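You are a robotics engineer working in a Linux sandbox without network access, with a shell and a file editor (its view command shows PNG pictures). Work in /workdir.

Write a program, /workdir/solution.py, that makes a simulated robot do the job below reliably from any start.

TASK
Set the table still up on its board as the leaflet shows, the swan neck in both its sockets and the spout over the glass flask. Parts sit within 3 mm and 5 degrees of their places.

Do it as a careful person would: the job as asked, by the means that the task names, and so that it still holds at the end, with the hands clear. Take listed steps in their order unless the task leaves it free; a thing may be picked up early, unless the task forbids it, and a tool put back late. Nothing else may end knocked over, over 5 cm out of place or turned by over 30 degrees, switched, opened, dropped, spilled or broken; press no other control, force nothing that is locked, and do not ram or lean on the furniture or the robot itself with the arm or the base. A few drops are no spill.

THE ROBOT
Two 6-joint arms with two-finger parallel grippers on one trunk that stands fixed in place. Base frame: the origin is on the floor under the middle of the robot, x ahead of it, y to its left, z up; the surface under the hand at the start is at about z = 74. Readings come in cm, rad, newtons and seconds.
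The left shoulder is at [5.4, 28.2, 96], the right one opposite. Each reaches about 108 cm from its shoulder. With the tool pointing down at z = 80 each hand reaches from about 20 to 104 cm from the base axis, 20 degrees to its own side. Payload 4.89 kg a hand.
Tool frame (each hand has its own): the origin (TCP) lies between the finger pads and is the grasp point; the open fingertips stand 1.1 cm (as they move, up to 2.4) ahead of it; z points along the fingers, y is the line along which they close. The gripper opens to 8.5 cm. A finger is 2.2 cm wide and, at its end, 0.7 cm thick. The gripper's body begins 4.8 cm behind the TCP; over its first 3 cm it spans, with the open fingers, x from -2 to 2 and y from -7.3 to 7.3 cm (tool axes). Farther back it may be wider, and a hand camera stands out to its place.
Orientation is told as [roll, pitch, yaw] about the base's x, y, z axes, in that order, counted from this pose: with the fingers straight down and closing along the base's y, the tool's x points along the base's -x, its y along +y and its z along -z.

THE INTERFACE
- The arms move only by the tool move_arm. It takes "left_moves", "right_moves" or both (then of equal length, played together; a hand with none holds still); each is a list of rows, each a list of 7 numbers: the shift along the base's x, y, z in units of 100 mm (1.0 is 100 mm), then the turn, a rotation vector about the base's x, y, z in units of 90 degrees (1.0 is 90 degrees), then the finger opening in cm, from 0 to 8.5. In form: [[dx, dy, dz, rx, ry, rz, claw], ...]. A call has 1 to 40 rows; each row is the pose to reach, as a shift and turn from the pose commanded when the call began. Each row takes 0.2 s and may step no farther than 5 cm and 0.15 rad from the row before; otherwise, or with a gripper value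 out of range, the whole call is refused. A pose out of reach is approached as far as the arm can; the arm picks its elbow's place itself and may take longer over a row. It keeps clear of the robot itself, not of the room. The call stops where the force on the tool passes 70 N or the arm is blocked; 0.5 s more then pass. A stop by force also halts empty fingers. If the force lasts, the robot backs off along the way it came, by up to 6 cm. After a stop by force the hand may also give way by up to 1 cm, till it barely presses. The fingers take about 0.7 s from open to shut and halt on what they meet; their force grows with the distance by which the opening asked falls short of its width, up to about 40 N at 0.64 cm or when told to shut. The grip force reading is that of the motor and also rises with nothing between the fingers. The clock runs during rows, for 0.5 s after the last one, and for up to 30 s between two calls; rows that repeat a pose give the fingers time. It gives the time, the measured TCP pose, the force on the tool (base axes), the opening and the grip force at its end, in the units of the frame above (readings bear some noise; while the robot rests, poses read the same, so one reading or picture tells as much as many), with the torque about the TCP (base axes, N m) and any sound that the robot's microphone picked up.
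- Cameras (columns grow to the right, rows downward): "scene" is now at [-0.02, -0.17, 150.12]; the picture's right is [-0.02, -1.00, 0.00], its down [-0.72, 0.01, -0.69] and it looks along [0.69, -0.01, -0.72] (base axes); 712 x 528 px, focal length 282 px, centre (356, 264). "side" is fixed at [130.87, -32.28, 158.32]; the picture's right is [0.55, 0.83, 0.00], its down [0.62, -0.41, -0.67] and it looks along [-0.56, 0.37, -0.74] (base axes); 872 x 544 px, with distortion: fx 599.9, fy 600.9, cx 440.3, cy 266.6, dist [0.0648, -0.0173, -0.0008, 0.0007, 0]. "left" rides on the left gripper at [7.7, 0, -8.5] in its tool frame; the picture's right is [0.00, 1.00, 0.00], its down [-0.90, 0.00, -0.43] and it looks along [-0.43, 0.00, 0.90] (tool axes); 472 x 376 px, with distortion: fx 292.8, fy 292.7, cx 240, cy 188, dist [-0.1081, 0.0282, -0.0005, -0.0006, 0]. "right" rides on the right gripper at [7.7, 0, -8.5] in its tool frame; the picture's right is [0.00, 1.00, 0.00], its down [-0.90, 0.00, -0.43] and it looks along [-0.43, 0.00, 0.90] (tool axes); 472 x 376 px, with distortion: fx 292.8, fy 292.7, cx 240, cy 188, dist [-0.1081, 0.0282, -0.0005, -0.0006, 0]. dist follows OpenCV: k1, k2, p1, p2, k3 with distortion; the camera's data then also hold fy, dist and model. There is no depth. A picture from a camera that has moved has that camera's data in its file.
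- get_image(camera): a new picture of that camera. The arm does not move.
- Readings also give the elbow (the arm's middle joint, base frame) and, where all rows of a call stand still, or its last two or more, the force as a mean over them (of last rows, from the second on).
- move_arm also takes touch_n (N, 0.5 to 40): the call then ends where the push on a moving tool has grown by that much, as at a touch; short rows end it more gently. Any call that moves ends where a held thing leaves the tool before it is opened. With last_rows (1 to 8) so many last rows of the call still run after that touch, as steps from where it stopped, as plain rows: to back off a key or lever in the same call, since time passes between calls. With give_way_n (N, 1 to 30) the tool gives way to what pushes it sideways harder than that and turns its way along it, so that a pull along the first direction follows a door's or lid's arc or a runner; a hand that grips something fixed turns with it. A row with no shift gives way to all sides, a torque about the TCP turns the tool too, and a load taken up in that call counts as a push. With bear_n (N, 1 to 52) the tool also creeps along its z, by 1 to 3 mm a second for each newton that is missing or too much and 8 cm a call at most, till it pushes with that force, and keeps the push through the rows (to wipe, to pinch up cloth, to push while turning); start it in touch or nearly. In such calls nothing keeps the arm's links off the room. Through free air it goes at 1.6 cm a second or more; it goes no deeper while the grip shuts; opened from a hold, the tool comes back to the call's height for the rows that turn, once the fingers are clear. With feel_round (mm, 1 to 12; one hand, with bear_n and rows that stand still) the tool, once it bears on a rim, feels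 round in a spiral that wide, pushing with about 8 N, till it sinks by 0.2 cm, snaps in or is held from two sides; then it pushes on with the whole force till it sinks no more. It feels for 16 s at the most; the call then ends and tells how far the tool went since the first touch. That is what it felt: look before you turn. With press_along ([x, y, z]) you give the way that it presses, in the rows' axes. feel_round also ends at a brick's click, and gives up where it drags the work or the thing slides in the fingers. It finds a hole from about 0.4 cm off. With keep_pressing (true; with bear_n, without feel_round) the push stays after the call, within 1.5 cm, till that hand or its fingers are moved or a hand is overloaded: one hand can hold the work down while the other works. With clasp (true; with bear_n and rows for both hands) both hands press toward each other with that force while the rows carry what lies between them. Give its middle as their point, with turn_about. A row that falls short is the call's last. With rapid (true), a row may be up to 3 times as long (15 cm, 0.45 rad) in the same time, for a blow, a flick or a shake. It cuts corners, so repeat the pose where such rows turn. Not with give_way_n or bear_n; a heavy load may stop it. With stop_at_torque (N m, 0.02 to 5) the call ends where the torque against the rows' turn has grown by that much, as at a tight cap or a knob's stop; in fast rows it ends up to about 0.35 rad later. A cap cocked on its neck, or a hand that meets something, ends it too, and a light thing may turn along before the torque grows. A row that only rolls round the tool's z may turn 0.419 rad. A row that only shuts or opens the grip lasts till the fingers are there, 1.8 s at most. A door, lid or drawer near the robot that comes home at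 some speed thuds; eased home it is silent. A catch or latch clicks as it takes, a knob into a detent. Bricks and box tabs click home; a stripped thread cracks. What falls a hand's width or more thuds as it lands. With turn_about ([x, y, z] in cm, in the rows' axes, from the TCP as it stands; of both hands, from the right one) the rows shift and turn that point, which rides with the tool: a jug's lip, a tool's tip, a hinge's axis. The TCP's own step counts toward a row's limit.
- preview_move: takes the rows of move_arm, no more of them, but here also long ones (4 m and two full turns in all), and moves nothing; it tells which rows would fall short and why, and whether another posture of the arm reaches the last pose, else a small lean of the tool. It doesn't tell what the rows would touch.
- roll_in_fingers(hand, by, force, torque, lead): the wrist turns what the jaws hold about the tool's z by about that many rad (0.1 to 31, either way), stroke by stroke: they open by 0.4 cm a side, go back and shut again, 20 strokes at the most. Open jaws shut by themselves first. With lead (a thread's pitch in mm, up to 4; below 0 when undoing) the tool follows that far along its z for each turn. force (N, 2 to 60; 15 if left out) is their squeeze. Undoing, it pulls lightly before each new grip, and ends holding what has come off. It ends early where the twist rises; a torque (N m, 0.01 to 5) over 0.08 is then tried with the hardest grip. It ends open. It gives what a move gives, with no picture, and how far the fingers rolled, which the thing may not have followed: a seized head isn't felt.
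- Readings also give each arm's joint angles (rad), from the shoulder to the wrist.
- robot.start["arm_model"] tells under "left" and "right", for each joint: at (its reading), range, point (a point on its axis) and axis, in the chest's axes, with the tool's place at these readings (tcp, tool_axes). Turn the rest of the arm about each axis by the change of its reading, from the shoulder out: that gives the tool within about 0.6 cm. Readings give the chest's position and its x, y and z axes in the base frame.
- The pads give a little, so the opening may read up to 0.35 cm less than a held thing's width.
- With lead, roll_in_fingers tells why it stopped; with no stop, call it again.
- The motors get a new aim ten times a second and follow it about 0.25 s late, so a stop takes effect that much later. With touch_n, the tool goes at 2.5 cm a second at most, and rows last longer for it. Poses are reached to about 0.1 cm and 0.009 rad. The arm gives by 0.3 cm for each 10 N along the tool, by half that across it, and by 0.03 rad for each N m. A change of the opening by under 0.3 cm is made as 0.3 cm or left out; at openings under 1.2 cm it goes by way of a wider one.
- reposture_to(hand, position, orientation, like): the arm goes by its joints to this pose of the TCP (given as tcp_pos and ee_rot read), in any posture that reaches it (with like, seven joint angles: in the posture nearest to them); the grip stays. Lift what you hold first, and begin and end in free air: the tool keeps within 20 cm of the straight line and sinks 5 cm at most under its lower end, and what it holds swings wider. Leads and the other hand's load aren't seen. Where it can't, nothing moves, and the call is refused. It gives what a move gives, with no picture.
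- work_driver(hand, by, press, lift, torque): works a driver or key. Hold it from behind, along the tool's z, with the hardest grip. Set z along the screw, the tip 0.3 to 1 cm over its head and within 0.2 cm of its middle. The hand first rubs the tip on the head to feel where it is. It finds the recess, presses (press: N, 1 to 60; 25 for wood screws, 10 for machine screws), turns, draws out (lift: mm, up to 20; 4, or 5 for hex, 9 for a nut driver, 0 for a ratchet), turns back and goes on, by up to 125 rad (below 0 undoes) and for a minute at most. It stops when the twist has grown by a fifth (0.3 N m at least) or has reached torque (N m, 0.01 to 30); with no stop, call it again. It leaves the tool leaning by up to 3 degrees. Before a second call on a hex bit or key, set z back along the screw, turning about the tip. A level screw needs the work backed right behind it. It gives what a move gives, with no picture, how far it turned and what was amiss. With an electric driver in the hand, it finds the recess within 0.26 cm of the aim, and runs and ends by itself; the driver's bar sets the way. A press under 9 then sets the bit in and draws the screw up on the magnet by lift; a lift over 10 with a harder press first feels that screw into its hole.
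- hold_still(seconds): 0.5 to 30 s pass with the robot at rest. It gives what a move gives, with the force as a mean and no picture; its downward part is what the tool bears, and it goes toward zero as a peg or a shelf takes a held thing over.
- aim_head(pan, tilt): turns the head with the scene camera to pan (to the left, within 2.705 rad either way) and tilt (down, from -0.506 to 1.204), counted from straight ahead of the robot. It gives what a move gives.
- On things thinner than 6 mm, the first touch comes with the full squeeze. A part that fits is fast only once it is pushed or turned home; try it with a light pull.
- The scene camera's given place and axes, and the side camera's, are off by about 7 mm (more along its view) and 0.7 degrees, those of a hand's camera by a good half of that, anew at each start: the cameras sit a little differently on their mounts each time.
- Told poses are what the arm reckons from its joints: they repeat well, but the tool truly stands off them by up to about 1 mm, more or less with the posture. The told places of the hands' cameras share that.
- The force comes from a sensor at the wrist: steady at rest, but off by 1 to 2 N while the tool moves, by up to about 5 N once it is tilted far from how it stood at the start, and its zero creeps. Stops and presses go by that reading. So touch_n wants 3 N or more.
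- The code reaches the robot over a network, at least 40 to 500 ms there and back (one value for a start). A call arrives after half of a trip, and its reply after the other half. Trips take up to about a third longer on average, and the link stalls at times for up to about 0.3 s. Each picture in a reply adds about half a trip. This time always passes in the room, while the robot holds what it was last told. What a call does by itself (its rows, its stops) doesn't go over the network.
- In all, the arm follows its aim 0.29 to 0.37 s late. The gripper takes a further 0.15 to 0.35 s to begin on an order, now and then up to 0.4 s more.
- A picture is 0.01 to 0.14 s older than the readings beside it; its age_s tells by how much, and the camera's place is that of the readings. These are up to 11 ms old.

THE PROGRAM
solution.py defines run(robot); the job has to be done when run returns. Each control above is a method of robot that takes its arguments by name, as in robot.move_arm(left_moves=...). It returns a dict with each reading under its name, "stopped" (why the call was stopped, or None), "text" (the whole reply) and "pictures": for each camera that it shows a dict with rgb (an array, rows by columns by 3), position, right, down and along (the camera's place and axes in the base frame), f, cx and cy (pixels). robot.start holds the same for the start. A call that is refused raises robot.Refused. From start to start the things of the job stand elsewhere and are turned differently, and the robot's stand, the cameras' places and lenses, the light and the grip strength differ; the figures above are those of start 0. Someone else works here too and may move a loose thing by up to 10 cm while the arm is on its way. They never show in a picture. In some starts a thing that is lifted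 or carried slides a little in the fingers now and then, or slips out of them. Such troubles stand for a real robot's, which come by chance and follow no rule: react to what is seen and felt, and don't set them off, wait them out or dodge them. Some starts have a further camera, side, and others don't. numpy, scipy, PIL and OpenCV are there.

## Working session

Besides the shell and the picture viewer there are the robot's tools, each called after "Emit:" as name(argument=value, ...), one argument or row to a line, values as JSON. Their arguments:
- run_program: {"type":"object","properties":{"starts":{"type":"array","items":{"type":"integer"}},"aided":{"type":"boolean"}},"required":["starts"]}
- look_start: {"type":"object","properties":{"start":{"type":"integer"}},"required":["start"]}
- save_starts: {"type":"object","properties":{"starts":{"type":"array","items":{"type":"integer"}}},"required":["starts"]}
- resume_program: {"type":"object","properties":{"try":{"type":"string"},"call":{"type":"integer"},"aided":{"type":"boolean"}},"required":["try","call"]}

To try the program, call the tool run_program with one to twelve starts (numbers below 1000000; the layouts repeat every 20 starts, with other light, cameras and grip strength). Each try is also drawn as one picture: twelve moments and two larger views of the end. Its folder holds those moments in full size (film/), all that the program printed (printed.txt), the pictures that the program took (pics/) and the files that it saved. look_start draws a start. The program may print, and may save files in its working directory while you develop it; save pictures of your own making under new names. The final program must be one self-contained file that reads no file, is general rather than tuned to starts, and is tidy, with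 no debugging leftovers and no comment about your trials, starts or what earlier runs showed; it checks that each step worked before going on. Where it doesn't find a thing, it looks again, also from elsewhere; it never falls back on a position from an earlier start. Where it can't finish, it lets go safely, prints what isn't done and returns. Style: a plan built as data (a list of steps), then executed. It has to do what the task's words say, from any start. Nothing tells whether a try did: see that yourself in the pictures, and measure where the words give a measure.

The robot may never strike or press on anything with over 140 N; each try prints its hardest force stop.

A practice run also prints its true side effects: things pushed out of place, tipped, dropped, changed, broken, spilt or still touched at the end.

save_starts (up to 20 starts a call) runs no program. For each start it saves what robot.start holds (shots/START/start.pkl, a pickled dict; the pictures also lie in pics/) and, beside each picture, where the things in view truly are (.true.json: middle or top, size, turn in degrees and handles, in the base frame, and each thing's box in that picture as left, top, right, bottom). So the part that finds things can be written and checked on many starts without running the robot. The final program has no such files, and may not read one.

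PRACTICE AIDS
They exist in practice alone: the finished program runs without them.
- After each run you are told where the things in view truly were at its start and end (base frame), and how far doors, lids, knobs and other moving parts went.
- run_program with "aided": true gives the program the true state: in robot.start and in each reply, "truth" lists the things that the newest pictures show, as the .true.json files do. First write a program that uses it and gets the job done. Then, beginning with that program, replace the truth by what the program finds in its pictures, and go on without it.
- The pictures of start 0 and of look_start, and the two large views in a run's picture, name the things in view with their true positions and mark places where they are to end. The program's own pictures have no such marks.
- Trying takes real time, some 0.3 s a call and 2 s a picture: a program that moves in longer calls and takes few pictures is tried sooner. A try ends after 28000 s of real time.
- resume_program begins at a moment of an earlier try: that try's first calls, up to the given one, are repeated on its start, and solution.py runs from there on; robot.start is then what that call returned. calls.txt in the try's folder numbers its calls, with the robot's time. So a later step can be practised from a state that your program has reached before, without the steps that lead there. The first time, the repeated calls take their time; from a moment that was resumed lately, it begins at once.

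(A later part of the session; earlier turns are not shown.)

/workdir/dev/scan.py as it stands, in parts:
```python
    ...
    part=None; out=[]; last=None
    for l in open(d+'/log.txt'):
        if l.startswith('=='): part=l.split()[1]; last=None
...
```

Emit:
run_program(
  starts=[22,11,12,14,16,17],
  aided=true,
)

```text
start 22: the program ran to its end; ended at 1237 s after 526 calls; force stops 0; side effects: none; picture: runs/028_start22/film.png
truly, at the start (base frame, cm): still board middle [83.7, -4.0, 79.1], turned -169.0 degrees; spirit burner middle [54.0, 1.0, 75.7], turned -69.0 degrees; iron trivet middle [72.1, 18.7, 76.2], turned 120.0 degrees; copper boiler middle [49.8, 34.6, 77.5], turned -43.0 degrees; brass sieve middle [59.3, 22.2, 75.7], turned -25.0 degrees; copper column middle [69.9, 32.7, 76.5], turned -3.0 degrees; onion dome middle [56.0, 11.7, 76.9], turned -84.0 degrees; copper cooler middle [52.5, -11.9, 78.5], turned 119.0 degrees; swan neck pipe middle [77.6, -28.7, 80.2], turned -97.0 degrees; glass flask middle [53.8, -24.4, 76.5], turned -133.0 degrees; pipe rest middle [77.6, -28.7, 77.7], turned -97.0 degrees
truly, at the end (base frame, cm): still board middle [83.7, -4.0, 79.1], turned -169.0 degrees; spirit burner middle [91.5, -2.4, 77.5], turned -72.0 degrees; iron trivet middle [91.6, -2.5, 78.0], turned 71.0 degrees; copper boiler middle [91.6, -2.5, 83.2], turned -62.0 degrees; brass sieve middle [91.6, -2.5, 86.8], turned -44.0 degrees; copper column middle [91.5, -2.5, 88.2], turned -31.0 degrees; onion dome middle [91.5, -2.5, 92.6], turned -75.0 degrees; copper cooler middle [77.1, -5.2, 86.3], turned -169.0 degrees; swan neck pipe middle [85.1, -3.7, 94.4], turned -169.0 degrees; glass flask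 middle [72.9, -6.0, 78.3], turned 158.0 degrees
DROP column -> tilt 0 call 140
Setback: dropped.
Setback: it slipped out of the fingers.
Setback: it slipped out of the fingers.
Setback: it slipped out of the fingers.
DROP flask -> tilt 93 call 342
Setback: dropped.
Setback: it slipped out of the fingers.
The still is set up.
highs fla0.24 | search col, slid col, search col=done, search dom, search dom, search dom, search dom, search fla, search fla, slid fla, search fla=done, search coo, search nec=done
final bur 0.09, tri 0.05, boi 0.05, sie 0.05, col 0.06, dom 0.06, fla 0.10, coo 0.08, nec 0.07

start 11: the program ran to its end; ended at 924 s after 395 calls; force stops 0; side effects: none; picture: runs/028_start11/film.png
truly, at the start (base frame, cm): still board middle [65.0, 2.0, 79.1], turned -83.0 degrees; spirit burner middle [58.8, 39.4, 75.7], turned -164.0 degrees; iron trivet middle [68.0, 27.4, 76.2], turned 72.0 degrees; copper boiler middle [51.4, 26.9, 77.5], turned -175.0 degrees; brass sieve middle [46.3, 14.1, 75.7], turned 96.0 degrees; copper column middle [69.8, 43.0, 76.5], turned 122.0 degrees; onion dome middle [49.5, 1.9, 76.9], turned -61.0 degrees; copper cooler middle [50.6, -12.1, 78.5], turned 89.0 degrees; swan neck pipe middle [59.4, -28.5, 80.2], turned -100.0 degrees; glass flask middle [41.1, -11.9, 76.5], turned 83.0 degrees; pipe rest middle [59.4, -28.5, 77.7], turned -100.0 degrees; leaflet middle [90.1, 22.9, 87.3], turned -79.0 degrees
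truly, at the end (base frame, cm): still board middle [65.0, 2.0, 79.1], turned -83.0 degrees; spirit burner middle [64.0, 10.0, 77.5], turned 133.0 degrees; iron trivet middle [64.0, 10.0, 78.0], turned 37.0 degrees; copper boiler middle [64.1, 9.9, 83.2], turned 177.0 degrees; brass sieve middle [64.1, 9.9, 86.8], turned 88.0 degrees; copper column middle [64.0, 9.9, 88.2], turned 84.0 degrees; onion dome middle [64.1, 10.0, 92.6], turned -76.0 degrees; copper cooler middle [66.0, -4.7, 86.3], turned -82.0 degrees; swan neck pipe middle [64.9, 3.5, 94.4], turned -83.0 degrees; glass flask middle [66.4, -8.8, 78.3], turned 46.0 degrees
DROP burner -> tilt 0 call 53
Setback: dropped.
DROP dome -> tilt 0 call 198
Setback: dropped.
DROP cooler -> tilt 90 call 274
Setback: dropped.
The still is set up.
highs | search bur, search dom, search coo, search coo, slid nec, search nec=done
final bur 0.06, tri 0.06, boi 0.09, sie 0.09, col 0.05, dom 0.10, fla 0.13, coo 0.16, nec 0.08

start 12: the program ran to its end; ended at 1592 s after 698 calls; force stops 0; side effects: alembic hat on the floor; picture: runs/028_start12/film.png
truly, at the start (base frame, cm): still board middle [71.3, -2.7, 79.1], turned -86.0 degrees; spirit burner middle [58.3, -14.1, 75.7], turned 70.0 degrees; iron trivet middle [79.6, 20.6, 76.2], turned -96.0 degrees; copper boiler middle [58.9, 24.7, 77.5], turned 59.0 degrees; brass sieve middle [51.9, -4.8, 75.7], turned -34.0 degrees; copper column middle [78.3, 38.0, 76.5], turned -3.0 degrees; onion dome middle [53.8, -22.9, 76.9], turned -170.0 degrees; copper cooler middle [57.6, -39.2, 78.5], turned 138.0 degrees; swan neck pipe middle [77.2, -34.4, 80.2], turned -65.0 degrees; glass flask middle [72.1, -52.7, 76.5], turned -137.0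 degrees; pipe rest middle [77.2, -34.4, 77.7], turned -65.0 degrees; leaflet middle [99.4, 17.2, 87.3], turned -96.0 degrees
truly, at the end (base frame, cm): still board middle [71.3, -2.7, 79.1], turned -86.0 degrees; spirit burner middle [70.7, 5.4, 77.5], turned 74.0 degrees; iron trivet middle [70.7, 5.3, 78.0], turned -85.0 degrees; copper boiler middle [70.7, 5.4, 83.2], turned 33.0 degrees; brass sieve middle [70.8, 5.4, 86.8], turned -17.0 degrees; copper column middle [70.7, 5.4, 88.2], turned -47.0 degrees; onion dome middle [11.3, -53.1, 2.6], turned 52.0 degrees; copper cooler middle [57.6, -39.2, 78.5], turned 138.0 degrees; swan neck pipe middle [77.2, -34.4, 80.2], turned -65.0 degrees; glass flask middle [72.1, -52.7, 76.5], turned -137.0 degrees
Setback: the sieve is not where it was.
Setback: it slipped out of the fingers.
Setback: it slipped out of the fingers.
Setback: the dome is nowhere to be seen.
Setback: no grip brings the dome to its place.
Setback: the dome is nowhere to be seen.
Setback: no grip brings the dome to its place.
Setback: the dome is nowhere to be seen.
Setback: no grip brings the dome to its place.
Setback: the dome is nowhere to be seen.
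Setback: no grip brings the dome to its place.
Setback: the dome is nowhere to be seen.
Setback: no grip brings the dome to its place.
Setback: the dome is nowhere to be seen.
Not in place: dome, flask, cooler, neck.
highs | search sie, search col, search dom, search dom, search dom, search dom, search dom
final bur 0.13, tri 0.05, boi 0.13, sie 0.13, col 0.13, dom 124.27 t128, fla 39.07, coo 35.93 y-136, nec 36.60 y21

start 14: the program ran to its end; ended at 2064 s after 798 calls; force stops 0; side effects: none; picture: runs/028_start14/film.png
truly, at the start (base frame, cm): still board middle [66.7, -1.1, 79.1], turned -97.0 degrees; spirit burner middle [50.7, 31.4, 75.7], turned 82.0 degrees; iron trivet middle [64.7, 27.7, 76.2], turned 172.0 degrees; copper boiler middle [57.7, 44.4, 77.5], turned 55.0 degrees; brass sieve middle [53.9, 0.1, 75.7], turned -73.0 degrees; copper column middle [76.4, 41.1, 76.5], turned -107.0 degrees; onion dome middle [50.6, -16.7, 76.9], turned 26.0 degrees; copper cooler middle [52.4, -43.6, 78.5], turned 140.0 degrees; swan neck pipe middle [77.5, -32.2, 80.2], turned -111.0 degrees; glass flask middle [63.7, -24.8, 76.5], turned -127.0 degrees; pipe rest middle [77.5, -32.2, 77.7], turned -111.0 degrees; leaflet middle [95.3, 29.7, 87.3], turned -95.0 degrees
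truly, at the end (base frame, cm): still board middle [66.7, -1.1, 79.1], turned -97.0 degrees; spirit burner middle [67.6, 6.9, 77.5], turned 75.0 degrees; iron trivet middle [67.6, 6.9, 78.0], turned 143.0 degrees; copper boiler middle [67.6, 6.9, 83.2], turned 18.0 degrees; brass sieve middle [67.6, 6.8, 86.8], turned -95.0 degrees; copper column middle [67.6, 6.9, 88.2], turned 137.0 degrees; onion dome middle [67.6, 6.9, 92.6], turned 85.0 degrees; copper cooler middle [65.9, -7.8, 86.3], turned -97.0 degrees; swan neck pipe middle [66.9, 0.4, 94.4], turned -97.0 degrees; glass flask middle [65.4, -12.0, 78.3], turned -166.0 degrees
DROP column -> tilt 90 call 140
Setback: dropped.
Setback: the fingers missed the column.
Setback: the column is nowhere to be seen.
Setback: the column is not where it was.
Setback: the fingers missed the column.
Setback: the column is nowhere to be seen.
DROP dome -> tilt 0 call 537
Setback: dropped.
DROP flask -> tilt 92 call 592
Setback: dropped.
Setback: the flask is not where it was.
Setback: the flask is not where it was.
Setback: the flask is not where it was.
The still is set up.
highs col0.27 fla0.82 | search col, search col, search col, search col, search col, search col, search col, search dom, search fla, search fla, search fla, search fla, search fla, search nec=done
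final bur 0.10, tri 0.10, boi 0.10, sie 0.09, col 0.10, dom 0.10, fla 0.04, coo 0.04, nec 0.02

start 16: the program ran to its end; ended at 786 s after 368 calls; force stops 0; side effects: none; picture: runs/028_start16/film.png
truly, at the start (base frame, cm): still board middle [82.1, -5.0, 79.1], turned 96.0 degrees; spirit burner middle [63.7, -1.0, 75.7], turned 15.0 degrees; iron trivet middle [81.5, 19.6, 76.2], turned -83.0 degrees; copper boiler middle [64.4, 23.0, 77.5], turned -121.0 degrees; brass sieve middle [55.3, -8.2, 75.7], turned 4.0 degrees; copper column middle [70.2, 39.7, 76.5], turned -178.0 degrees; onion dome middle [65.0, -16.1, 76.9], turned 155.0 degrees; copper cooler middle [68.0, -30.9, 78.5], turned -63.0 degrees; swan neck pipe middle [81.5, -36.2, 80.2], turned -104.0 degrees; glass flask middle [94.2, -20.4, 76.5], turned -4.0 degrees; pipe rest middle [81.5, -36.2, 77.7], turned -104.0 degrees
truly, at the end (base frame, cm): still board middle [82.1, -5.0, 79.1], turned 96.0 degrees; spirit burner middle [82.9, -13.0, 77.5], turned -9.0 degrees; iron trivet middle [83.0, -12.9, 78.0], turned -145.0 degrees; copper boiler middle [83.0, -13.0, 83.2], turned 166.0 degrees; brass sieve middle [82.9, -13.0, 86.8], turned 10.0 degrees; copper column middle [83.0, -13.0, 88.2], turned 128.0 degrees; onion dome middle [83.0, -13.1, 92.6], turned 126.0 degrees; copper cooler middle [81.5, 1.6, 86.3], turned 96.0 degrees; swan neck pipe middle [82.3, -6.6, 94.4], turned 96.0 degrees; glass flask middle [81.1, 5.8, 78.3], turned 76.0 degrees
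DROP boiler -> tilt 0 call 97
Setback: dropped.
DROP dome -> tilt 0 call 196
Setback: dropped.
DROP cooler -> tilt 0 call 273
Setback: dropped.
The still is set up.
highs | search boi, search dom, search coo, search nec=done
final bur 0.06, tri 0.08, boi 0.08, sie 0.06, col 0.08, dom 0.16, fla 0.20, coo 0.13, nec 0.12

start 17: the program ran to its end; ended at 1308 s after 558 calls; force stops 0; side effects: none; picture: runs/028_start17/film.png
truly, at the start (base frame, cm): still board middle [76.8, 5.2, 79.1], turned 163.0 degrees; spirit burner middle [77.0, 22.0, 75.7], turned -83.0 degrees; iron trivet middle [78.5, 34.3, 76.2], turned -110.0 degrees; copper boiler middle [62.1, 50.8, 77.5], turned -144.0 degrees; brass sieve middle [59.2, 24.6, 75.7], turned -161.0 degrees; copper column middle [79.5, 50.1, 76.5], turned 1.0 degrees; onion dome middle [65.3, -27.2, 76.9], turned 173.0 degrees; copper cooler middle [50.7, -3.9, 78.5], turned -110.0 degrees; swan neck pipe middle [74.2, -22.3, 80.2], turned -87.0 degrees; glass flask middle [60.7, -13.7, 76.5], turned 153.0 degrees; pipe rest middle [74.2, -22.3, 77.7], turned -87.0 degrees; leaflet middle [100.2, 40.6, 87.3], turned -97.0 degrees
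truly, at the end (base frame, cm): still board middle [76.8, 5.2, 79.1], turned 163.0 degrees; spirit burner middle [84.4, 3.0, 77.5], turned -50.0 degrees; iron trivet middle [84.5, 2.9, 78.0], turned -76.0 degrees; copper boiler middle [84.5, 3.1, 83.2], turned 175.0 degrees; brass sieve middle [84.5, 3.0, 86.8], turned -174.0 degrees; copper column middle [84.5, 3.0, 88.2], turned -46.0 degrees; onion dome middle [84.5, 3.0, 92.6], turned 81.0 degrees; copper cooler middle [70.3, 7.2, 86.3], turned 164.0 degrees; swan neck pipe middle [78.3, 4.8, 94.4], turned 163.0 degrees; glass flask middle [66.2, 8.3, 78.3], turned 166.0 degrees
DROP burner -> tilt 0 call 52
Setback: dropped.
Setback: it slipped out of the fingers.
DROP dome -> tilt 0 call 232
Setback: dropped.
Setback: it slipped out of the fingers.
Setback: the dome is not where it was.
DROP cooler -> tilt 90 call 414
Setback: dropped.
The still is set up.
highs coo0.45 | search bur, search bur, slid tri, search tri=done, search dom, search dom, search dom, search dom, search dom, search coo, search coo, slid coo, slid coo, search coo=done, search nec=done
final bur 0.15, tri 0.06, boi 0.24, sie 0.15, col 0.15, dom 0.15, fla 0.14, coo 0.09, nec 0.08
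```

```bash
cd /workdir && grep -H "left the tool" runs/02[78]*/log.txt | sed -E 's/F \[.*\] w/w/; s/the commanded pose is now the measured one//; s/runs\///; s/\/log.txt//; s/the held thing left the tool;//; s/stopped in //' | cut -c1-200; echo; sed -n '/== dome/,$p' runs/028_start12/log.txt | grep -vE "search/" | cut -c1-330 | head -40
```

```text
027_start22:158   move r 33 seat/hover/travel t 361.4 [75.7, 9.21, 94.5] w 0.0 28.4 row 20 (right hand):   TRUE [71.4, 12.9, 75.7] y-34 t0 z74.0 inhand [7.9, 5.4, 17.1] heard=thud
027_start22:231   move r 29 seat/hover/travel t 517.6 [55.71, 11.65, 93.54] w 0.0 32.5 row 8 (right hand):   TRUE [59.1, -0.6, 76.7] y88 t129 z70.9 inhand [10.5, -12.3, 13.6]
027_start25:105   move r 33 seat/hover/travel t 235.7 [56.47, 12.5, 91.54] w 2.92 1.8 row 7 (right hand):   TRUE [56.5, 13.8, 77.5] y-66 t0 z74.0 inhand [7.3, 1.1, 12.0]
027_start25:174   move r 37 seat/hover/travel t 363.1 [75.78, 31.25, 86.91] w 4.32 1.5 row 6 (right hand):   TRUE [76.7, 30.8, 76.5] y100 t0 z74.0 inhand [5.6, -1.0, 8.8]
027_start26:237   move r 20 seat/hover/travel t 547.5 [77.62, -19.57, 95.1] w 0.0 19.2 row 7 (right hand):   TRUE [70.7, -13.0, 75.4] y-100 t112 z71.9 inhand [5.9, 8.9, 19.1]
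027_start33:88   move l 7 take t 236.1 [68.96, 41.11, 83.59] w 3.82 1.8 row 7 (left hand):   TRUE [69.0, 41.1, 77.5] y-80 t0 z74.0 inhand [0.8, -0.0, 6.0]
027_start33:115   move l 24 seat/hover/travel t 297.1 [74.64, 28.15, 90.86] w 2.52 2.1 row 14 (left hand):   TRUE [72.4, 33.6, 77.5] y-91 t0 z74.0 inhand [4.1, 5.5, 12.9] heard=thud
027_start33:294   move r 26 seat/hover/travel t 745.2 [101.08, -14.7, 92.5] w 3.35 1.6 row 8 (right hand):   TRUE [96.9, -8.9, 78.9] y-25 t86 z73.9 inhand [7.4, 7.0, 11.5]
028_start12:151   move l 23 seat/hover/travel/travel t 338.1 [67.29, 28.58, 81.53] w 4.45 1.9 row 12 (left hand):   TRUE [68.0, 30.9, 76.5] y-37 t0 z74.0 inhand [-2.1, 2.4, 4.5]
028_start12:199   move l 31 seat/hover/travel/travel t 428.6 [57.8, 9.83, 88.18] w 0.0 27.6 row 20 (left hand):   TRUE [29.9, 16.1, 15.2] y-166 t121 z10.5 inhand [-24.0, 2.4, 74.6]
028_start17:78   move l 7 take t 200.8 [52.8, 13.46, 78.8] w 2.45 0.0 row 7 (left hand):   TRUE [52.7, 13.5, 75.7] y-49 t0 z74.0 inhand [0.1, 0.0, 3.1]
028_start17:259   move l 28 seat/hover/travel t 583.1 [56.48, 21.24, 90.89] w 0.0 28.5 row 6 (left hand):   TRUE [52.2, 30.1, 76.6] y-165 t129 z71.9 inhand [7.8, 8.8, 12.7]
028_start22:202   move r 30 seat/hover/travel/travel t 464.3 [56.0, 11.06, 85.46] w 0.0 32.5 row 8 (right hand):   TRUE [55.9, 11.8, 76.9] y-76 t0 z74.0 inhand [3.1, 0.7, 8.0]
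028_start22:229   move r 29 seat/hover/travel t 513.6 [55.6, 11.72, 89.07] w 0.0 30.6 row 5 (right hand):   TRUE [56.8, 11.9, 77.3] y-54 t11 z73.6 inhand [4.4, -0.4, 11.0]
028_start22:256   move r 29 seat/hover/travel t 564.5 [56.94, 12.07, 94.78] w 0.0 31.7 row 8 (right hand):   TRUE [62.0, 12.9, 77.6] y-40 t59 z71.9 inhand [3.5, -1.8, 17.5] heard=thud
028_start22:437   move r 29 seat/hover/travel t 1049.5 [53.38, -13.31, 87.17] w 3.89 1.5 row 5 (right hand):   TRUE [53.8, -11.8, 78.5] y94 t0 z74.0 inhand [0.4, 1.5, 8.7]

== dome
188   move l 16 approach/travel t 410.0 [53.82, -22.79, 95.2] F [-0.1, -0.3, -0.7] M [0.06, -0.02, 0.01] w 6.85 0.0  
189   look 62 approach TRUE [53.8, -22.9, 76.9] y-170 t0 z74.0
   refind 0 dome err [0.07, 0.05, -0.0]  [0.79, 0.69, 0.93, 0.98, 194.0]
190   move l 11 approach/travel t 413.2 [53.86, -22.83, 84.63] F [0.1, -0.8, 0.5] M [0.12, -0.01, 0.02] w 6.85 0.1  
191   look 63 approach TRUE [53.8, -22.9, 76.9] y-170 t0 z74.0
   refind 0 dome err [0.1, 0.03, 0.01]  [0.68, 0.61, 0.93, 0.88, 262.0]
   move left cost 0.1 tilt -0 w 2.2 True
192   move l 1 take t 414.8 [53.86, -22.84, 84.65] F [0.3, -1.0, 0.5] M [0.16, 0.03, 0.02] w 4.45 0.1  
193   move l 11 take t 417.7 [53.89, -22.89, 80.87] F [-0.3, -0.4, 1.3] M [0.08, -0.06, 0.0] w 4.45 0.0  
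194   look 64 take TRUE [53.8, -22.9, 76.9] y-170 t0 z74.0
   refind 0 dome err [0.1, 0.01, 0.03]  [0.65, 0.72, 0.88, 0.8, 267.0]
195   move l 1 take t 420.0 [53.89, -22.89, 80.87] F [-0.4, 0.0, 0.8] M [0.05, -0.07, 0.01] w 2.2 33.7  
196   hold l 0 take t 421.1 [53.89, -22.89, 80.87] F [-0.5, -0.2, 0.8] M [0.06, -0.08, 0.01] w 2.2 34.1  
197   look 65 take TRUE [53.8, -22.8, 76.9] y-170 t0 z74.0
198   move l 7 take t 423.4 [53.88, -22.89, 82.9] F [0.0, -0.6, -0.9] M [0.09, -0.02, 0.01] w 2.2 33.7  TRUE [53.8, -22.8, 78.9] y-170 t0 z76.0 inhand [0.1, 0.0, 4.0]
199   move l 31 seat/hover/travel/travel t 428.6 [57.8, 9.83, 88.18] F [-3.4, -1.7, -0.7] M [0.12, -0.3, -0.17] w 0.0 27.6 stopped in row 20 (left hand): the held thing left the tool; the commanded pose is now the measured one TRUE [29.9, 16.1, 15.2] y-166 t121 z10.5 inhand [-24.0, 2.4, 74.6]
   TROUBLE it slipped out of the fingers
200   move l 1 unload/let_go t 430.0 [57.82, 9.86, 88.17] F [-3.4, -1.3, -1.1] M [0.06, -0.29, -0.11] w 3.27 0.1   heard=thud, thud, thud
     TEXT heard: thud, thud, thud
201   hold l 0 unload/let_go t 431.1 [57.82, 9.86, 88.17] F [-3.6, -1.7, -1.1] M [0.11, -0.3, -0.16] w 3.27 0.0  
202   move l 8 unload/let_go t 433.3 [57.79, 9.85, 93.02] F [-3.7, -1.0, -0.9] M [0.05, -0.31, -0.12] w 3.27 0.0  
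   TROUBLE the dome is nowhere to be seen
   NOTE search dome err [94.86, 111.26, 80.64]  lean 113 False
== dome
   TROUBLE no grip brings the dome to its place
   TROUBLE the dome is nowhere to be seen
   NOTE search dome err [94.88, 111.25, 80.7]  lean 114 False
== dome
   TROUBLE no grip brings the dome to its place
   TROUBLE the dome is nowhere to be seen
   NOTE search dome err [81.16, 56.25, 80.78]  lean 126 False
== dome
   TROUBLE no grip brings the dome to its place
   TROUBLE the dome is nowhere to be seen
   NOTE search dome err [94.72, 111.29, 80.65]  lean 113 False
== dome
   TROUBLE no grip brings the dome to its place
   TROUBLE the dome is nowhere to be seen
   NOTE search dome err [94.68, 111.26, 80.68]  lean 113 False
```

```bash
cd /workdir && sed -n '/== column/,/== dome/p' runs/028_start14/log.txt | grep -E "TROUBLE|NOTE|refind|move (left|right)|look .* (take|approach)| take t|let_go t|lower" | cut -c1-210 | head -90
```

```text
125   look 43 approach TRUE [76.4, 41.1, 76.5] y-107 t0 z74.0
   refind 0 column err [-0.11, 0.04, -0.02]  [0.68, 0.68, 0.6, 0.73, 328.0]
127   look 44 approach TRUE [76.4, 41.1, 76.5] y-107 t0 z74.0
   refind 0 column err [-0.11, 0.02, -0.01]  [0.69, 0.58, 0.75, 0.77, 420.0]
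   move left cost 0.5 tilt -0 w 5.8 True
128   move l 1 take t 305.0 [76.33, 41.08, 83.87] F [-0.5, -0.2, 0.4] M [0.02, -0.07, 0.03] w 8.05 0.1  
129   move l 15 take t 308.8 [76.31, 41.06, 78.03] F [-0.2, 0.1, -0.4] M [-0.01, -0.05, 0.03] w 8.05 0.2  
130   look 45 take TRUE [76.4, 41.1, 76.5] y-107 t0 z74.0
   refind 0 column err [-0.12, 0.01, -0.0]  [0.69, 0.57, 0.83, 0.83, 434.0]
131   move l 1 take t 311.5 [76.31, 41.06, 78.04] F [0.1, -0.4, 0.3] M [0.05, 0.0, 0.03] w 5.72 28.6  
132   hold l 0 take t 312.6 [76.32, 41.06, 78.04] F [0.2, 0.0, -0.1] M [-0.01, 0.01, 0.03] w 5.72 28.4  
133   look 46 take TRUE [76.4, 41.1, 76.5] y-107 t0 z74.0
134   move l 7 take t 315.1 [76.29, 41.1, 80.02] F [-0.4, 0.5, -1.6] M [-0.06, -0.06, 0.0] w 5.72 28.3  TRUE [76.3, 41.1, 78.5] y-107 t0 z76.0 inhand [-0.0, 0.0, 1.5]
   TROUBLE dropped
141   move l 1 unload/let_go t 335.0 [51.31, 9.12, 95.03] F [1.6, -1.0, -1.6] M [0.19, 0.28, -0.01] w 6.83 0.0  
142   hold l 0 unload/let_go t 336.1 [51.31, 9.12, 95.03] F [1.7, -0.8, -1.7] M [0.18, 0.3, 0.01] w 6.83 0.0  
143   move l 10 unload/let_go t 338.9 [51.26, 9.13, 102.87] F [1.8, -1.2, -1.5] M [0.22, 0.3, 0.02] w 6.83 0.2  
   NOTE search column err [1.75, -1.96, 3.3]  lean 90 False
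158   look 51 approach TRUE [51.6, 6.4, 76.9] y-139 t90 z73.6
   refind 0 column err [1.76, -1.93, 3.3]  [0.54, 0.44, 0.78, 0.79, 264.0]
   move left cost 2.2 tilt -60 w 5.8 False
159   move l 1 take t 389.3 [51.01, 7.05, 84.63] F [-1.2, -1.1, -0.7] M [0.03, -0.2, 0.24] w 8.05 0.0  
160   move l 18 take t 393.6 [50.97, 7.06, 77.28] F [-2.2, -1.6, -1.1] M [0.06, -0.29, 0.38] w 8.05 0.1  
161   look 52 take TRUE [51.6, 6.4, 76.9] y-139 t90 z73.6
   refind 0 column err [1.77, -1.91, 3.3]  [0.48, 0.45, 0.76, 0.68, 338.0]
162   move l 1 take t 396.4 [50.97, 7.07, 77.27] F [-2.1, -1.5, -1.6] M [0.01, -0.32, 0.37] w 5.75 28.5  
163   hold l 0 take t 397.5 [50.97, 7.07, 77.27] F [-2.2, -1.1, -1.4] M [0.01, -0.3, 0.35] w 5.75 28.4  
164   look 53 take TRUE [51.6, 6.3, 76.9] y-138 t90 z73.6
165   move l 7 take t 400.0 [51.04, 7.05, 79.25] F [-2.1, -1.6, -3.1] M [-0.06, -0.38, 0.35] w 5.75 28.1  TRUE [51.7, 6.3, 78.9] y-138 t90 z75.5 inhand [0.2, 0.0, 1.0]
168   move l 28 put_down/lower/past_helper t 418.4 [50.27, -1.76, 77.49] F [-0.3, -0.5, -0.7] M [0.03, -0.14, 0.08] w 5.75 28.3 stopped in row 25 (left hand): touch's line, as far along as the tool got TRUE [50
169   hold l 0 put_down/lower t 419.5 [50.27, -1.76, 77.49] F [-0.8, -0.2, -0.4] M [0.03, -0.15, 0.07] w 5.75 28.1  TRUE [50.6, -2.0, 76.5] y67 t180 z74.0 inhand [0.1, -0.0, 1.1]
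   lower high -0.03 xy [0.06, -0.0] turn [-0.0, 0.001, 0.003]
170   move l 1 put_down/let_go t 420.9 [50.27, -1.76, 77.5] F [-0.7, -0.3, -0.4] M [0.04, -0.13, 0.07] w 6.89 0.0  
171   hold l 0 put_down/let_go t 422.0 [50.27, -1.76, 77.5] F [-0.8, -0.2, -0.4] M [0.02, -0.14, 0.07] w 6.89 0.0  
172   move l 8 put_down/let_go t 424.4 [48.92, -1.01, 80.12] F [-0.6, -0.5, 0.1] M [0.08, -0.09, 0.06] w 6.89 0.2  
173   move l 7 put_down/let_go t 426.5 [48.91, -0.99, 83.92] F [-0.6, -0.5, -0.7] M [0.05, -0.16, 0.06] w 6.89 0.1  
   NOTE search column err [-2.64, 1.21, 2.9]  lean 90 False
220   look 72 approach 
   refind 0 column err [-2.66, 1.31, 2.9]  [0.38, 0.33, 0.57, 0.66, 266.0]
   move left cost 3.9 tilt -47 w 5.8 False
221   move l 1 take t 554.2 [51.06, -2.18, 84.69] F [0.7, -0.6, -1.0] M [0.11, 0.15, -0.04] w 7.99 0.2  
222   move l 18 take t 558.6 [51.07, -2.17, 77.36] F [1.4, -1.3, -0.9] M [0.16, 0.21, -0.03] w 7.99 0.1  
223   look 73 take 
   refind 0 column err [-2.65, 1.32, 2.9]  [0.31, 0.28, 0.55, 0.63, 318.0]
224   move l 1 take t 561.3 [51.15, -2.26, 77.63] F [2.0, -2.8, 6.5] M [0.01, 0.32, -0.05] w 6.32 28.3  
225   hold l 0 take t 562.4 [51.15, -2.26, 77.63] F [2.0, -2.5, 6.6] M [0.0, 0.35, -0.04] w 6.32 28.3  
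226   move l 1 take t 565.0 [51.2, -2.34, 77.77] F [0.4, -0.9, -0.5] M [0.12, 0.1, -0.07] w 8.07 0.1  
227   hold l 0 take t 566.1 [51.2, -2.34, 77.77] F [0.7, -1.0, -0.7] M [0.13, 0.13, -0.05] w 8.07 0.2  
228   move l 11 take t 569.1 [51.04, -2.21, 84.5] F [1.5, -0.6, -2.0] M [0.18, 0.32, 0.03] w 8.07 0.0  
   TROUBLE the fingers missed the column
   TROUBLE the column is nowhere to be seen
   NOTE search column err [2.29, 0.59, 2.34]  lean 84 False
288   look 95 approach TRUE [50.7, -1.8, 76.5] y63 t180 z74.0
   refind 0 column err [2.32, 0.57, 2.34]  [0.27, 0.21, 0.46, 0.91, 290.0]
   move right cost 2.4 tilt -54 w 5.8 False
289   move r 1 take t 724.2 [49.54, -1.86, 84.62] F [0.5, -0.7, 1.3] M [0.03, 0.23, 0.1] w 7.99 0.0  
290   move r 19 take t 728.8 [49.58, -1.86, 77.11] F [1.0, -1.1, 1.3] M [0.05, 0.27, 0.16] w 7.99 0.1  
291   look 96 take TRUE [50.7, -1.8, 76.5] y63 t180 z74.0
   TROUBLE the column is not where it was
292   move r 1 take t 730.0 [49.57, -1.86, 77.1] F [0.6, -0.8, 1.5] M [0.02, 0.27, 0.12] w 7.99 0.0  
293   hold r 0 take t 731.1 [49.57, -1.86, 77.1] F [1.0, -0.8, 1.5] M [0.02, 0.31, 0.13] w 7.99 0.1  
294   move r 11 take t 734.1 [49.55, -1.79, 84.57] F [1.4, -0.5, 1.0] M [0.01, 0.28, 0.08] w 7.99 0.2  
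   NOTE search column err [-2.87, -0.89, 2.9]  lean 90 False
341   look 115 approach TRUE [50.7, -1.8, 76.5] y63 t180 z74.0
   refind 0 column err [-2.85, -0.86, 2.9]  [0.31, 0.27, 0.56, 0.67, 263.0]
   move right cost 3.1 tilt -47 w 5.8 False
342   move r 1 take t 866.0 [51.18, -1.77, 84.72] F [-0.9, -0.1, -0.5] M [0.06, -0.01, -0.05] w 7.99 0.0  
343   move r 18 take t 870.4 [51.18, -1.79, 77.37] F [-0.9, 0.8, -0.7] M [-0.02, -0.01, 0.05] w 7.99 0.0  
344   look 116 take TRUE [50.7, -1.8, 76.5] y63 t180 z74.0
   refind 0 column err [-2.84, -0.82, 2.9]  [0.24, 0.2, 0.6, 0.66, 322.0]
345   move r 1 take t 872.9 [51.32, -1.76, 77.6] F [0.1, 0.7, 8.1] M [-0.22, -0.05, 0.01] w 6.29 28.1  
346   hold r 0 take t 874.1 [51.31, -1.76, 77.6] F [0.3, 1.0, 8.4] M [-0.24, -0.05, 0.03] w 6.29 27.6  
347   move r 1 take t 876.4 [51.37, -1.78, 77.73] F [-1.1, 0.5, -0.7] M [-0.01, 0.0, 0.02] w 8.07 0.1  
348   hold r 0 take t 877.5 [51.37, -1.78, 77.73] F [-1.3, 0.7, -1.1] M [-0.02, 0.01, 0.04] w 8.07 0.0  
349   move r 11 take t 880.5 [51.17, -1.78, 84.49] F [-0.2, 0.3, -1.3] M [0.01, 0.14, -0.03] w 8.07 0.0  
   TROUBLE the fingers missed the column
   TROUBLE the column is nowhere to be seen
   NOTE search column err [-2.88, -0.83, 2.9]  lean 90 False
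441   look 153 approach TRUE [50.7, -1.7, 76.5] y60 t180 z74.0
   refind 0 column err [-2.88, -0.76, 2.9]  [0.3, 0.25, 0.56, 0.68, 272.0]
   move right cost 3.4 tilt -47 w 5.8 False
442   move r 1 take t 1110.2 [51.21, -1.6, 84.68] F [-0.8, 0.0, -1.1] M [0.05, 0.05, -0.03] w 8.05 0.1  
443   move r 18 take t 1114.6 [51.19, -1.68, 77.37] F [-1.0, 0.4, -1.1] M [0.02, 0.05, 0.01] w 8.05 0.1  
444   look 154 take TRUE [50.7, -1.7, 76.5] y60 t180 z74.0
   refind 0 column err [-2.9, -0.68, 2.9]  [0.23, 0.18, 0.57, 0.65, 335.0]
445   move r 1 take t 1117.3 [51.33, -1.73, 77.65] F [2.0, 0.3, 6.9] M [-0.23, -0.03, 0.07] w 6.24 27.9  
446   hold r 0 take t 1118.4 [51.31, -1.73, 77.65] F [1.5, 0.3, 6.8] M [-0.23, -0.03, 0.07] w 6.24 27.4  
447   look 155 take TRUE [50.6, -1.6, 76.6] y58 t178 z73.9
448   move r 7 take t 1121.0 [51.16, -1.66, 79.4] F [-1.6, 0.7, -2.3] M [0.0, 0.03, 0.0] w 5.81 28.1  TRUE [50.2, -1.5, 77.8] y54 t167 z74.4 inhand [-0.7, -0.1, 1.7]
450   move r 28 put_down/lower/past_helper t 1132.9 [52.0, 19.36, 77.83] F [1.0, -1.4, 1.3] M [0.12, 0.14, 0.14] w 5.81 28.4 stopped in row 22 (right hand): touch's line, as far along as the tool got TRUE [53.4
```

```bash
cd /workdir; wc -l src/*.py; cat dev/mk.sh; cat src/f_route.py
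```

```text
   80 src/a_geom.py
  162 src/b_shape.py
  172 src/c_things.py
  171 src/d_view.py
  407 src/d_wfind.py
  161 src/e_arm.py
  185 src/f_route.py
  497 src/g_job.py
 1835 total
cd /workdir; cat src/[a-g]_*.py "$@" > solution.py; python -c "import solution" ; rm -f log.txt


# ---------------------------------------------------------------- choosing grips and ways

TILTS = np.radians([0, 8, 15, 21, 27, 34, 41, -12, -22, -32])
STEEP_TILTS = np.radians([-90, -75, -60, -50, -40, -30, -15, 0, 15, 30, 40, 50, 60, 75])
OPEN_TO_TAKE, OPEN_TO_LEAVE = 2.2, 1.1
EMPTY_HEIGHT, CARRY_HEIGHT = 10.5, 3.0
ROOMY = 2.5
STRAIGHT = np.arange(0, 5, 1.5)[:, None] * UP

# An arm takes a thing with the tool at `take` and sets it down at `goal` with the tool at `leave`.
Move = namedtuple("Move", "cost arm take leave goal width")


@lru_cache(maxsize=64)
def hand_balls(opening):
    """Balls (x, y, z, radius) in the tool frame that fill the fingers, the gripper and its camera."""
    balls = [(0, y, -6.9, 2.1) for y in (-1.3, 1.3)] + [(0, y, -8, 2.2) for y in (-4, 4)]
    balls += [(0, 0, z, 4.2) for z in (-11, -15, -19)] + [(0, 0, -24, 5.5), (4.5, 0, -10, 2.5), (8.2, 0, -9.7, 2.8)]
    for frame, (wide, long, thick), flare in finger_bars(opening):
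        for share in np.linspace(0, 1, int(long / thick * 1.1) + 1):
            half = wide + share * (flare - wide) - thick + 0.05
            balls += [(*carry(frame, (x, (2 * share - 1) * (long - thick), 0)), thick + 0.05)
                      for x in np.linspace(-half, half, int(half / thick * 1.2) + 2)]
    return np.array(balls)


class Space:
    """The room that some things leave on the table, and how good tool poses are in it."""

    def __init__(self, things, table):
        self.tree, self.table = cKDTree(skin_of(things, fine=True)), table

    def clearance(self, arm, tools, balls):
        centres, radii = arm.body(tools, balls)
        gaps = np.minimum(self.table[1, 0] - centres[..., 0], centres[..., 2] - TABLE_Z + 0.3)
        for chosen, most in ((radii < 1, 3.1), (radii >= 1, 8.1)):
            found = self.tree.query(centres[..., chosen, :], distance_upper_bound=most)[0]
            gaps[..., chosen] = np.minimum(gaps[..., chosen], found)
        return np.minimum((gaps - radii).min(-1), ROOMY)

    def risks(self, arm, ways, openings):
        """What the nearness of things says against each way, with the fingers at each of the openings."""
        gaps = np.min([self.clearance(arm, ways, hand_balls(opening)) for opening in openings], (0, 2))
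        return np.where(gaps > 0.1, 3 * np.exp(-gaps / 0.6) + 4 * ramp(gaps, 0.35, 0.1), np.inf)

    def way(self, arm, end, load=()):
        """Up, across and down to the end pose, as low as keeps the hand and its load clear."""
        start, hand = arm.aim, hand_balls(round(arm.opening, 1))
        balls = np.concatenate([hand, np.reshape(load, (-1, 4))])
        ends = np.array([start, end])
        bottoms = np.array([(carry(tool, balls[:, :3])[:, 2] - balls[:, 3]).min() for tool in ends])
        spin, near = arm.spin_between(start, end), np.linalg.norm((start - end)[:2, 3]) < 2.5
        near = near and np.linalg.norm(turn_between(start, end)) < 0.2
        needed = min(self.clearance(arm, ends, balls).min() - 0.2, ROOMY) if near else ROOMY
        usual = TABLE_Z + (CARRY_HEIGHT if len(load) else EMPTY_HEIGHT)
        lowest, best = bottoms.max() if near else max(bottoms.min(), usual), None
        for level in np.arange(lowest, lowest + 25, 1.5):
            first, second = (raised(tool, max(level - bottom, 0)) for tool, bottom in zip(ends, bottoms))
            legs = [arm.drawn_in(line(a, b, step, spin=turn)) for a, b, step, turn in
                    ((start, first, 2, 0), (first, second, 3, spin), (second, end, 2, 0))]
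            margin = self.clearance(arm, legs[1], balls).min() - needed
            margin = min(margin, 20 * (arm.posture(np.concatenate(legs)).slack.min() - 0.02))
            if self.clearance(arm, legs[2], hand).min() < -0.2:
                break
            if best is None or margin > best[0]:
                best = margin, list(np.concatenate(legs))
            if margin >= 0:
                break
        return best[1] if best and best[0] > -1.5 else None


def toppled(frame):
    return lean_of(frame) > 0.7


@lru_cache
def holds_of(name, lying):
    """The ways to hold a thing: tool poses in its frame, the widths gripped, and what speaks against each."""
    skin, holds = cKDTree(skin_of({name: np.eye(4)}, fine=True)), []
    for grip, tilt in itertools.product(*((KINDS[name].lying, STEEP_TILTS) if lying else (KINDS[name].grips, TILTS))):
        back = 0.9 * np.sin(tilt) if grip.depth < 1 and not lying else 0
        tool = grip.frame @ tool_pose((0, 0, 0), 0, tilt) @ pose((-back, 0, grip.depth - finger_tip(grip.width)))
        balls = hand_balls(grip.width + OPEN_TO_LEAVE)
        gap = (skin.query(carry(tool, balls[:, :3]))[0] - balls[:, 3]).min()
        if gap > 0.05:
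            holds.append((tool, grip.width, grip.cost + tilt ** 2 * (5.2 if tilt < 0 else 4) + 3 * ramp(gap, 0.35, 0)))
    return [np.array(column) for column in zip(*holds)]


def strains(arm, ways):
    """What the arm's reach and joints say against each way."""
    posture = arm.posture(ways)
    stretch, slack = posture.stretch.min(-1), posture.slack.min(-1)
    strain = 2 * np.exp((1 - stretch) / 1.5) + np.exp(-slack / 0.2) + 0.05 * posture.roll[..., 0] ** 2
    level = np.abs(ways[..., 2, 1]).max(-1) < 0.65
    return np.where((stretch > 0.8) & (slack > 0.12) & level, strain, np.inf)


def viewpoint(helper, holder, space, frame):
    """The tool pose from which one hand best sees the side of the neck that the other holds, or None."""
    middle, (centres, radii) = carry(frame, SHAPES["neck"].middle), holder.body(holder.aim, hand_balls(1.0))
    tools = np.array([tool_pose(middle, yaw, tilt) @ pose(-away * UP) for yaw in np.radians(range(-120, 121, 15))
                      for tilt in np.radians((25, 40, 55)) for away in (20, 27, 35, 45)])
    eyes = np.array([carry(tool, HAND_EYE) for tool in tools])
    rays = np.linspace(carry(frame, NECK_LINE[::3]), eyes[:, None], 25, axis=2)[:, :, 2:]
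    hand = cKDTree(centres[radii > 2]).query(rays)[0] < 4
    hidden = (hand | (space.tree.query(rays, distance_upper_bound=1)[0] < 1)).any(2).mean(1)
    costs = (strains(helper, tools[:, None]) + (unit(eyes - middle) @ frame[:3, :3]) ** 2 @ (8, 0, 3) + 10 * hidden
             + np.linalg.norm(eyes - middle, axis=1) / 8)
    for tool in tools[np.argsort(costs)[:np.isfinite(costs).sum()]]:
        way = helper.arc_to(tool)
        own, own_radii = helper.body(way, hand_balls(8.5))
        gap = (np.linalg.norm(own[:, :, None] - centres, axis=-1) - own_radii[:, None] - radii).min()
        if gap > 12 and space.clearance(helper, way, hand_balls(8.5)).min() > 2.4 and helper.posture(way).slack.min() > 0.02:
            return tool
    return None


def best_move(arms, space, name, source, goal, lifts=STRAIGHT):
    """The arm and grip that bring a thing from source to goal most safely, or None."""
    holds, widths, hold_costs = holds_of(name, toppled(source))
    ends = [np.stack([pose(lift) @ lookalikes(name, frame) @ holds[:, None] for lift in shifts], 2)
            for frame, shifts in ((source, STRAIGHT), (goal, lifts))]
    options = []
    for arm in arms:
        costs = np.stack([strains(arm, ways) for ways in ends], 1)
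        options += [(hold_costs[hold] + costs[hold].min(1).sum(), arm, hold, costs[hold]) for hold in range(len(holds))]
    best = Move(np.inf, *[None] * 5)
    for bound, arm, hold, costs in sorted(options, key=lambda option: option[0]):
        if bound >= best.cost:
            break
        for cost, ways, more in zip(costs, ends, (OPEN_TO_TAKE, OPEN_TO_LEAVE)):
            reached = np.isfinite(cost)
            cost[reached] += space.risks(arm, ways[hold, reached], (widths[hold], min(widths[hold] + more, 8.5)))
        take, leave = (ways[hold, cost.argmin(), 0] for ways, cost in zip(ends, costs))
        cost = hold_costs[hold] + costs.min(1).sum()
        move = Move(cost, arm, take, leave, leave @ inverse(take) @ source, widths[hold])
        across = line(raised(take, 10), raised(leave, 10), spin=arm.spin_between(take, leave))
        if move.cost < best.cost and arm.posture(arm.drawn_in(across)).slack.min() > 0.02:
            best = move
    return best if best.arm else None


def free_spots(table, things, name):
    """Roomy places on the table that both arms reach well, best first."""
    near, tree = table[0, 0], cKDTree(skin_of({k: v for k, v in things.items() if k != name})[:, :2])
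    spots = np.stack(np.meshgrid(np.arange(near + 9, near + 45, 2), np.arange(-36, 37, 2.0)), -1).reshape(-1, 2)
    room = tree.query(spots)[0] - SHAPES[name].radius
    inside = ((spots > table[0] + 8) & (spots < table[1] - 8)).all(1)
    merit = np.minimum(room, 7) - 0.1 * np.hypot(spots[:, 0] - near - 15, spots[:, 1])
    chosen = []
    for spot in spots[inside & (room > 2)][np.argsort(-merit[inside & (room > 2)])]:
        if len(chosen) < 3 and all(np.linalg.norm(spot - other) > 10 for other in chosen):
            chosen.append(spot)
    return [pose((*spot, TABLE_Z)) for spot in chosen]


def places_aside(table, things, name):
    """Where a part can be stood: the neck on its rest, another on a free spot."""
    if name == "neck":
        return [raised(things["rest"], NECK_ON_REST)] if "rest" in things else []
    turns = np.radians(range(0, 360, 60) if KINDS[name].fold else [0])
    return [spot @ spun(turn) for spot in free_spots(table, things, name) for turn in turns]


def next_move(arms, table, things, name, goal, lifts, may_roll=True):
    """The move to the goal, or the first on a safer way there with a new grip; and whether it is the last."""
    source, space = things[name], Space(without(things, name), table)
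    direct = best_move(arms, space, name, source, goal, lifts)
    options = [(direct.cost + 20 * (toppled(source) and name != "neck"), direct, True)] if direct else []
    for aside in () if options and options[0][0] < 6 else places_aside(table, things, name):
        first = best_move(arms, space, name, source, aside)
        if second := first and best_move(arms, space, name, aside, goal, lifts):
            options.append((first.cost + second.cost + 2, first, False))
    if options:
        return min(options, key=lambda option: option[0])[1:]
    if may_roll and toppled(source):
        spots, turns = free_spots(table, things, name)[:1], np.radians(range(0, 360, 45))
        for stance, spot, turn in itertools.product(stances_of(name)[1:], spots, turns):
            first = best_move(arms, space, name, source, spot @ spun(turn) @ stance)
            if first and next_move(arms, table, {**things, name: first.goal}, name, goal, lifts, False)[0]:
                return first, False
    return None, False
```

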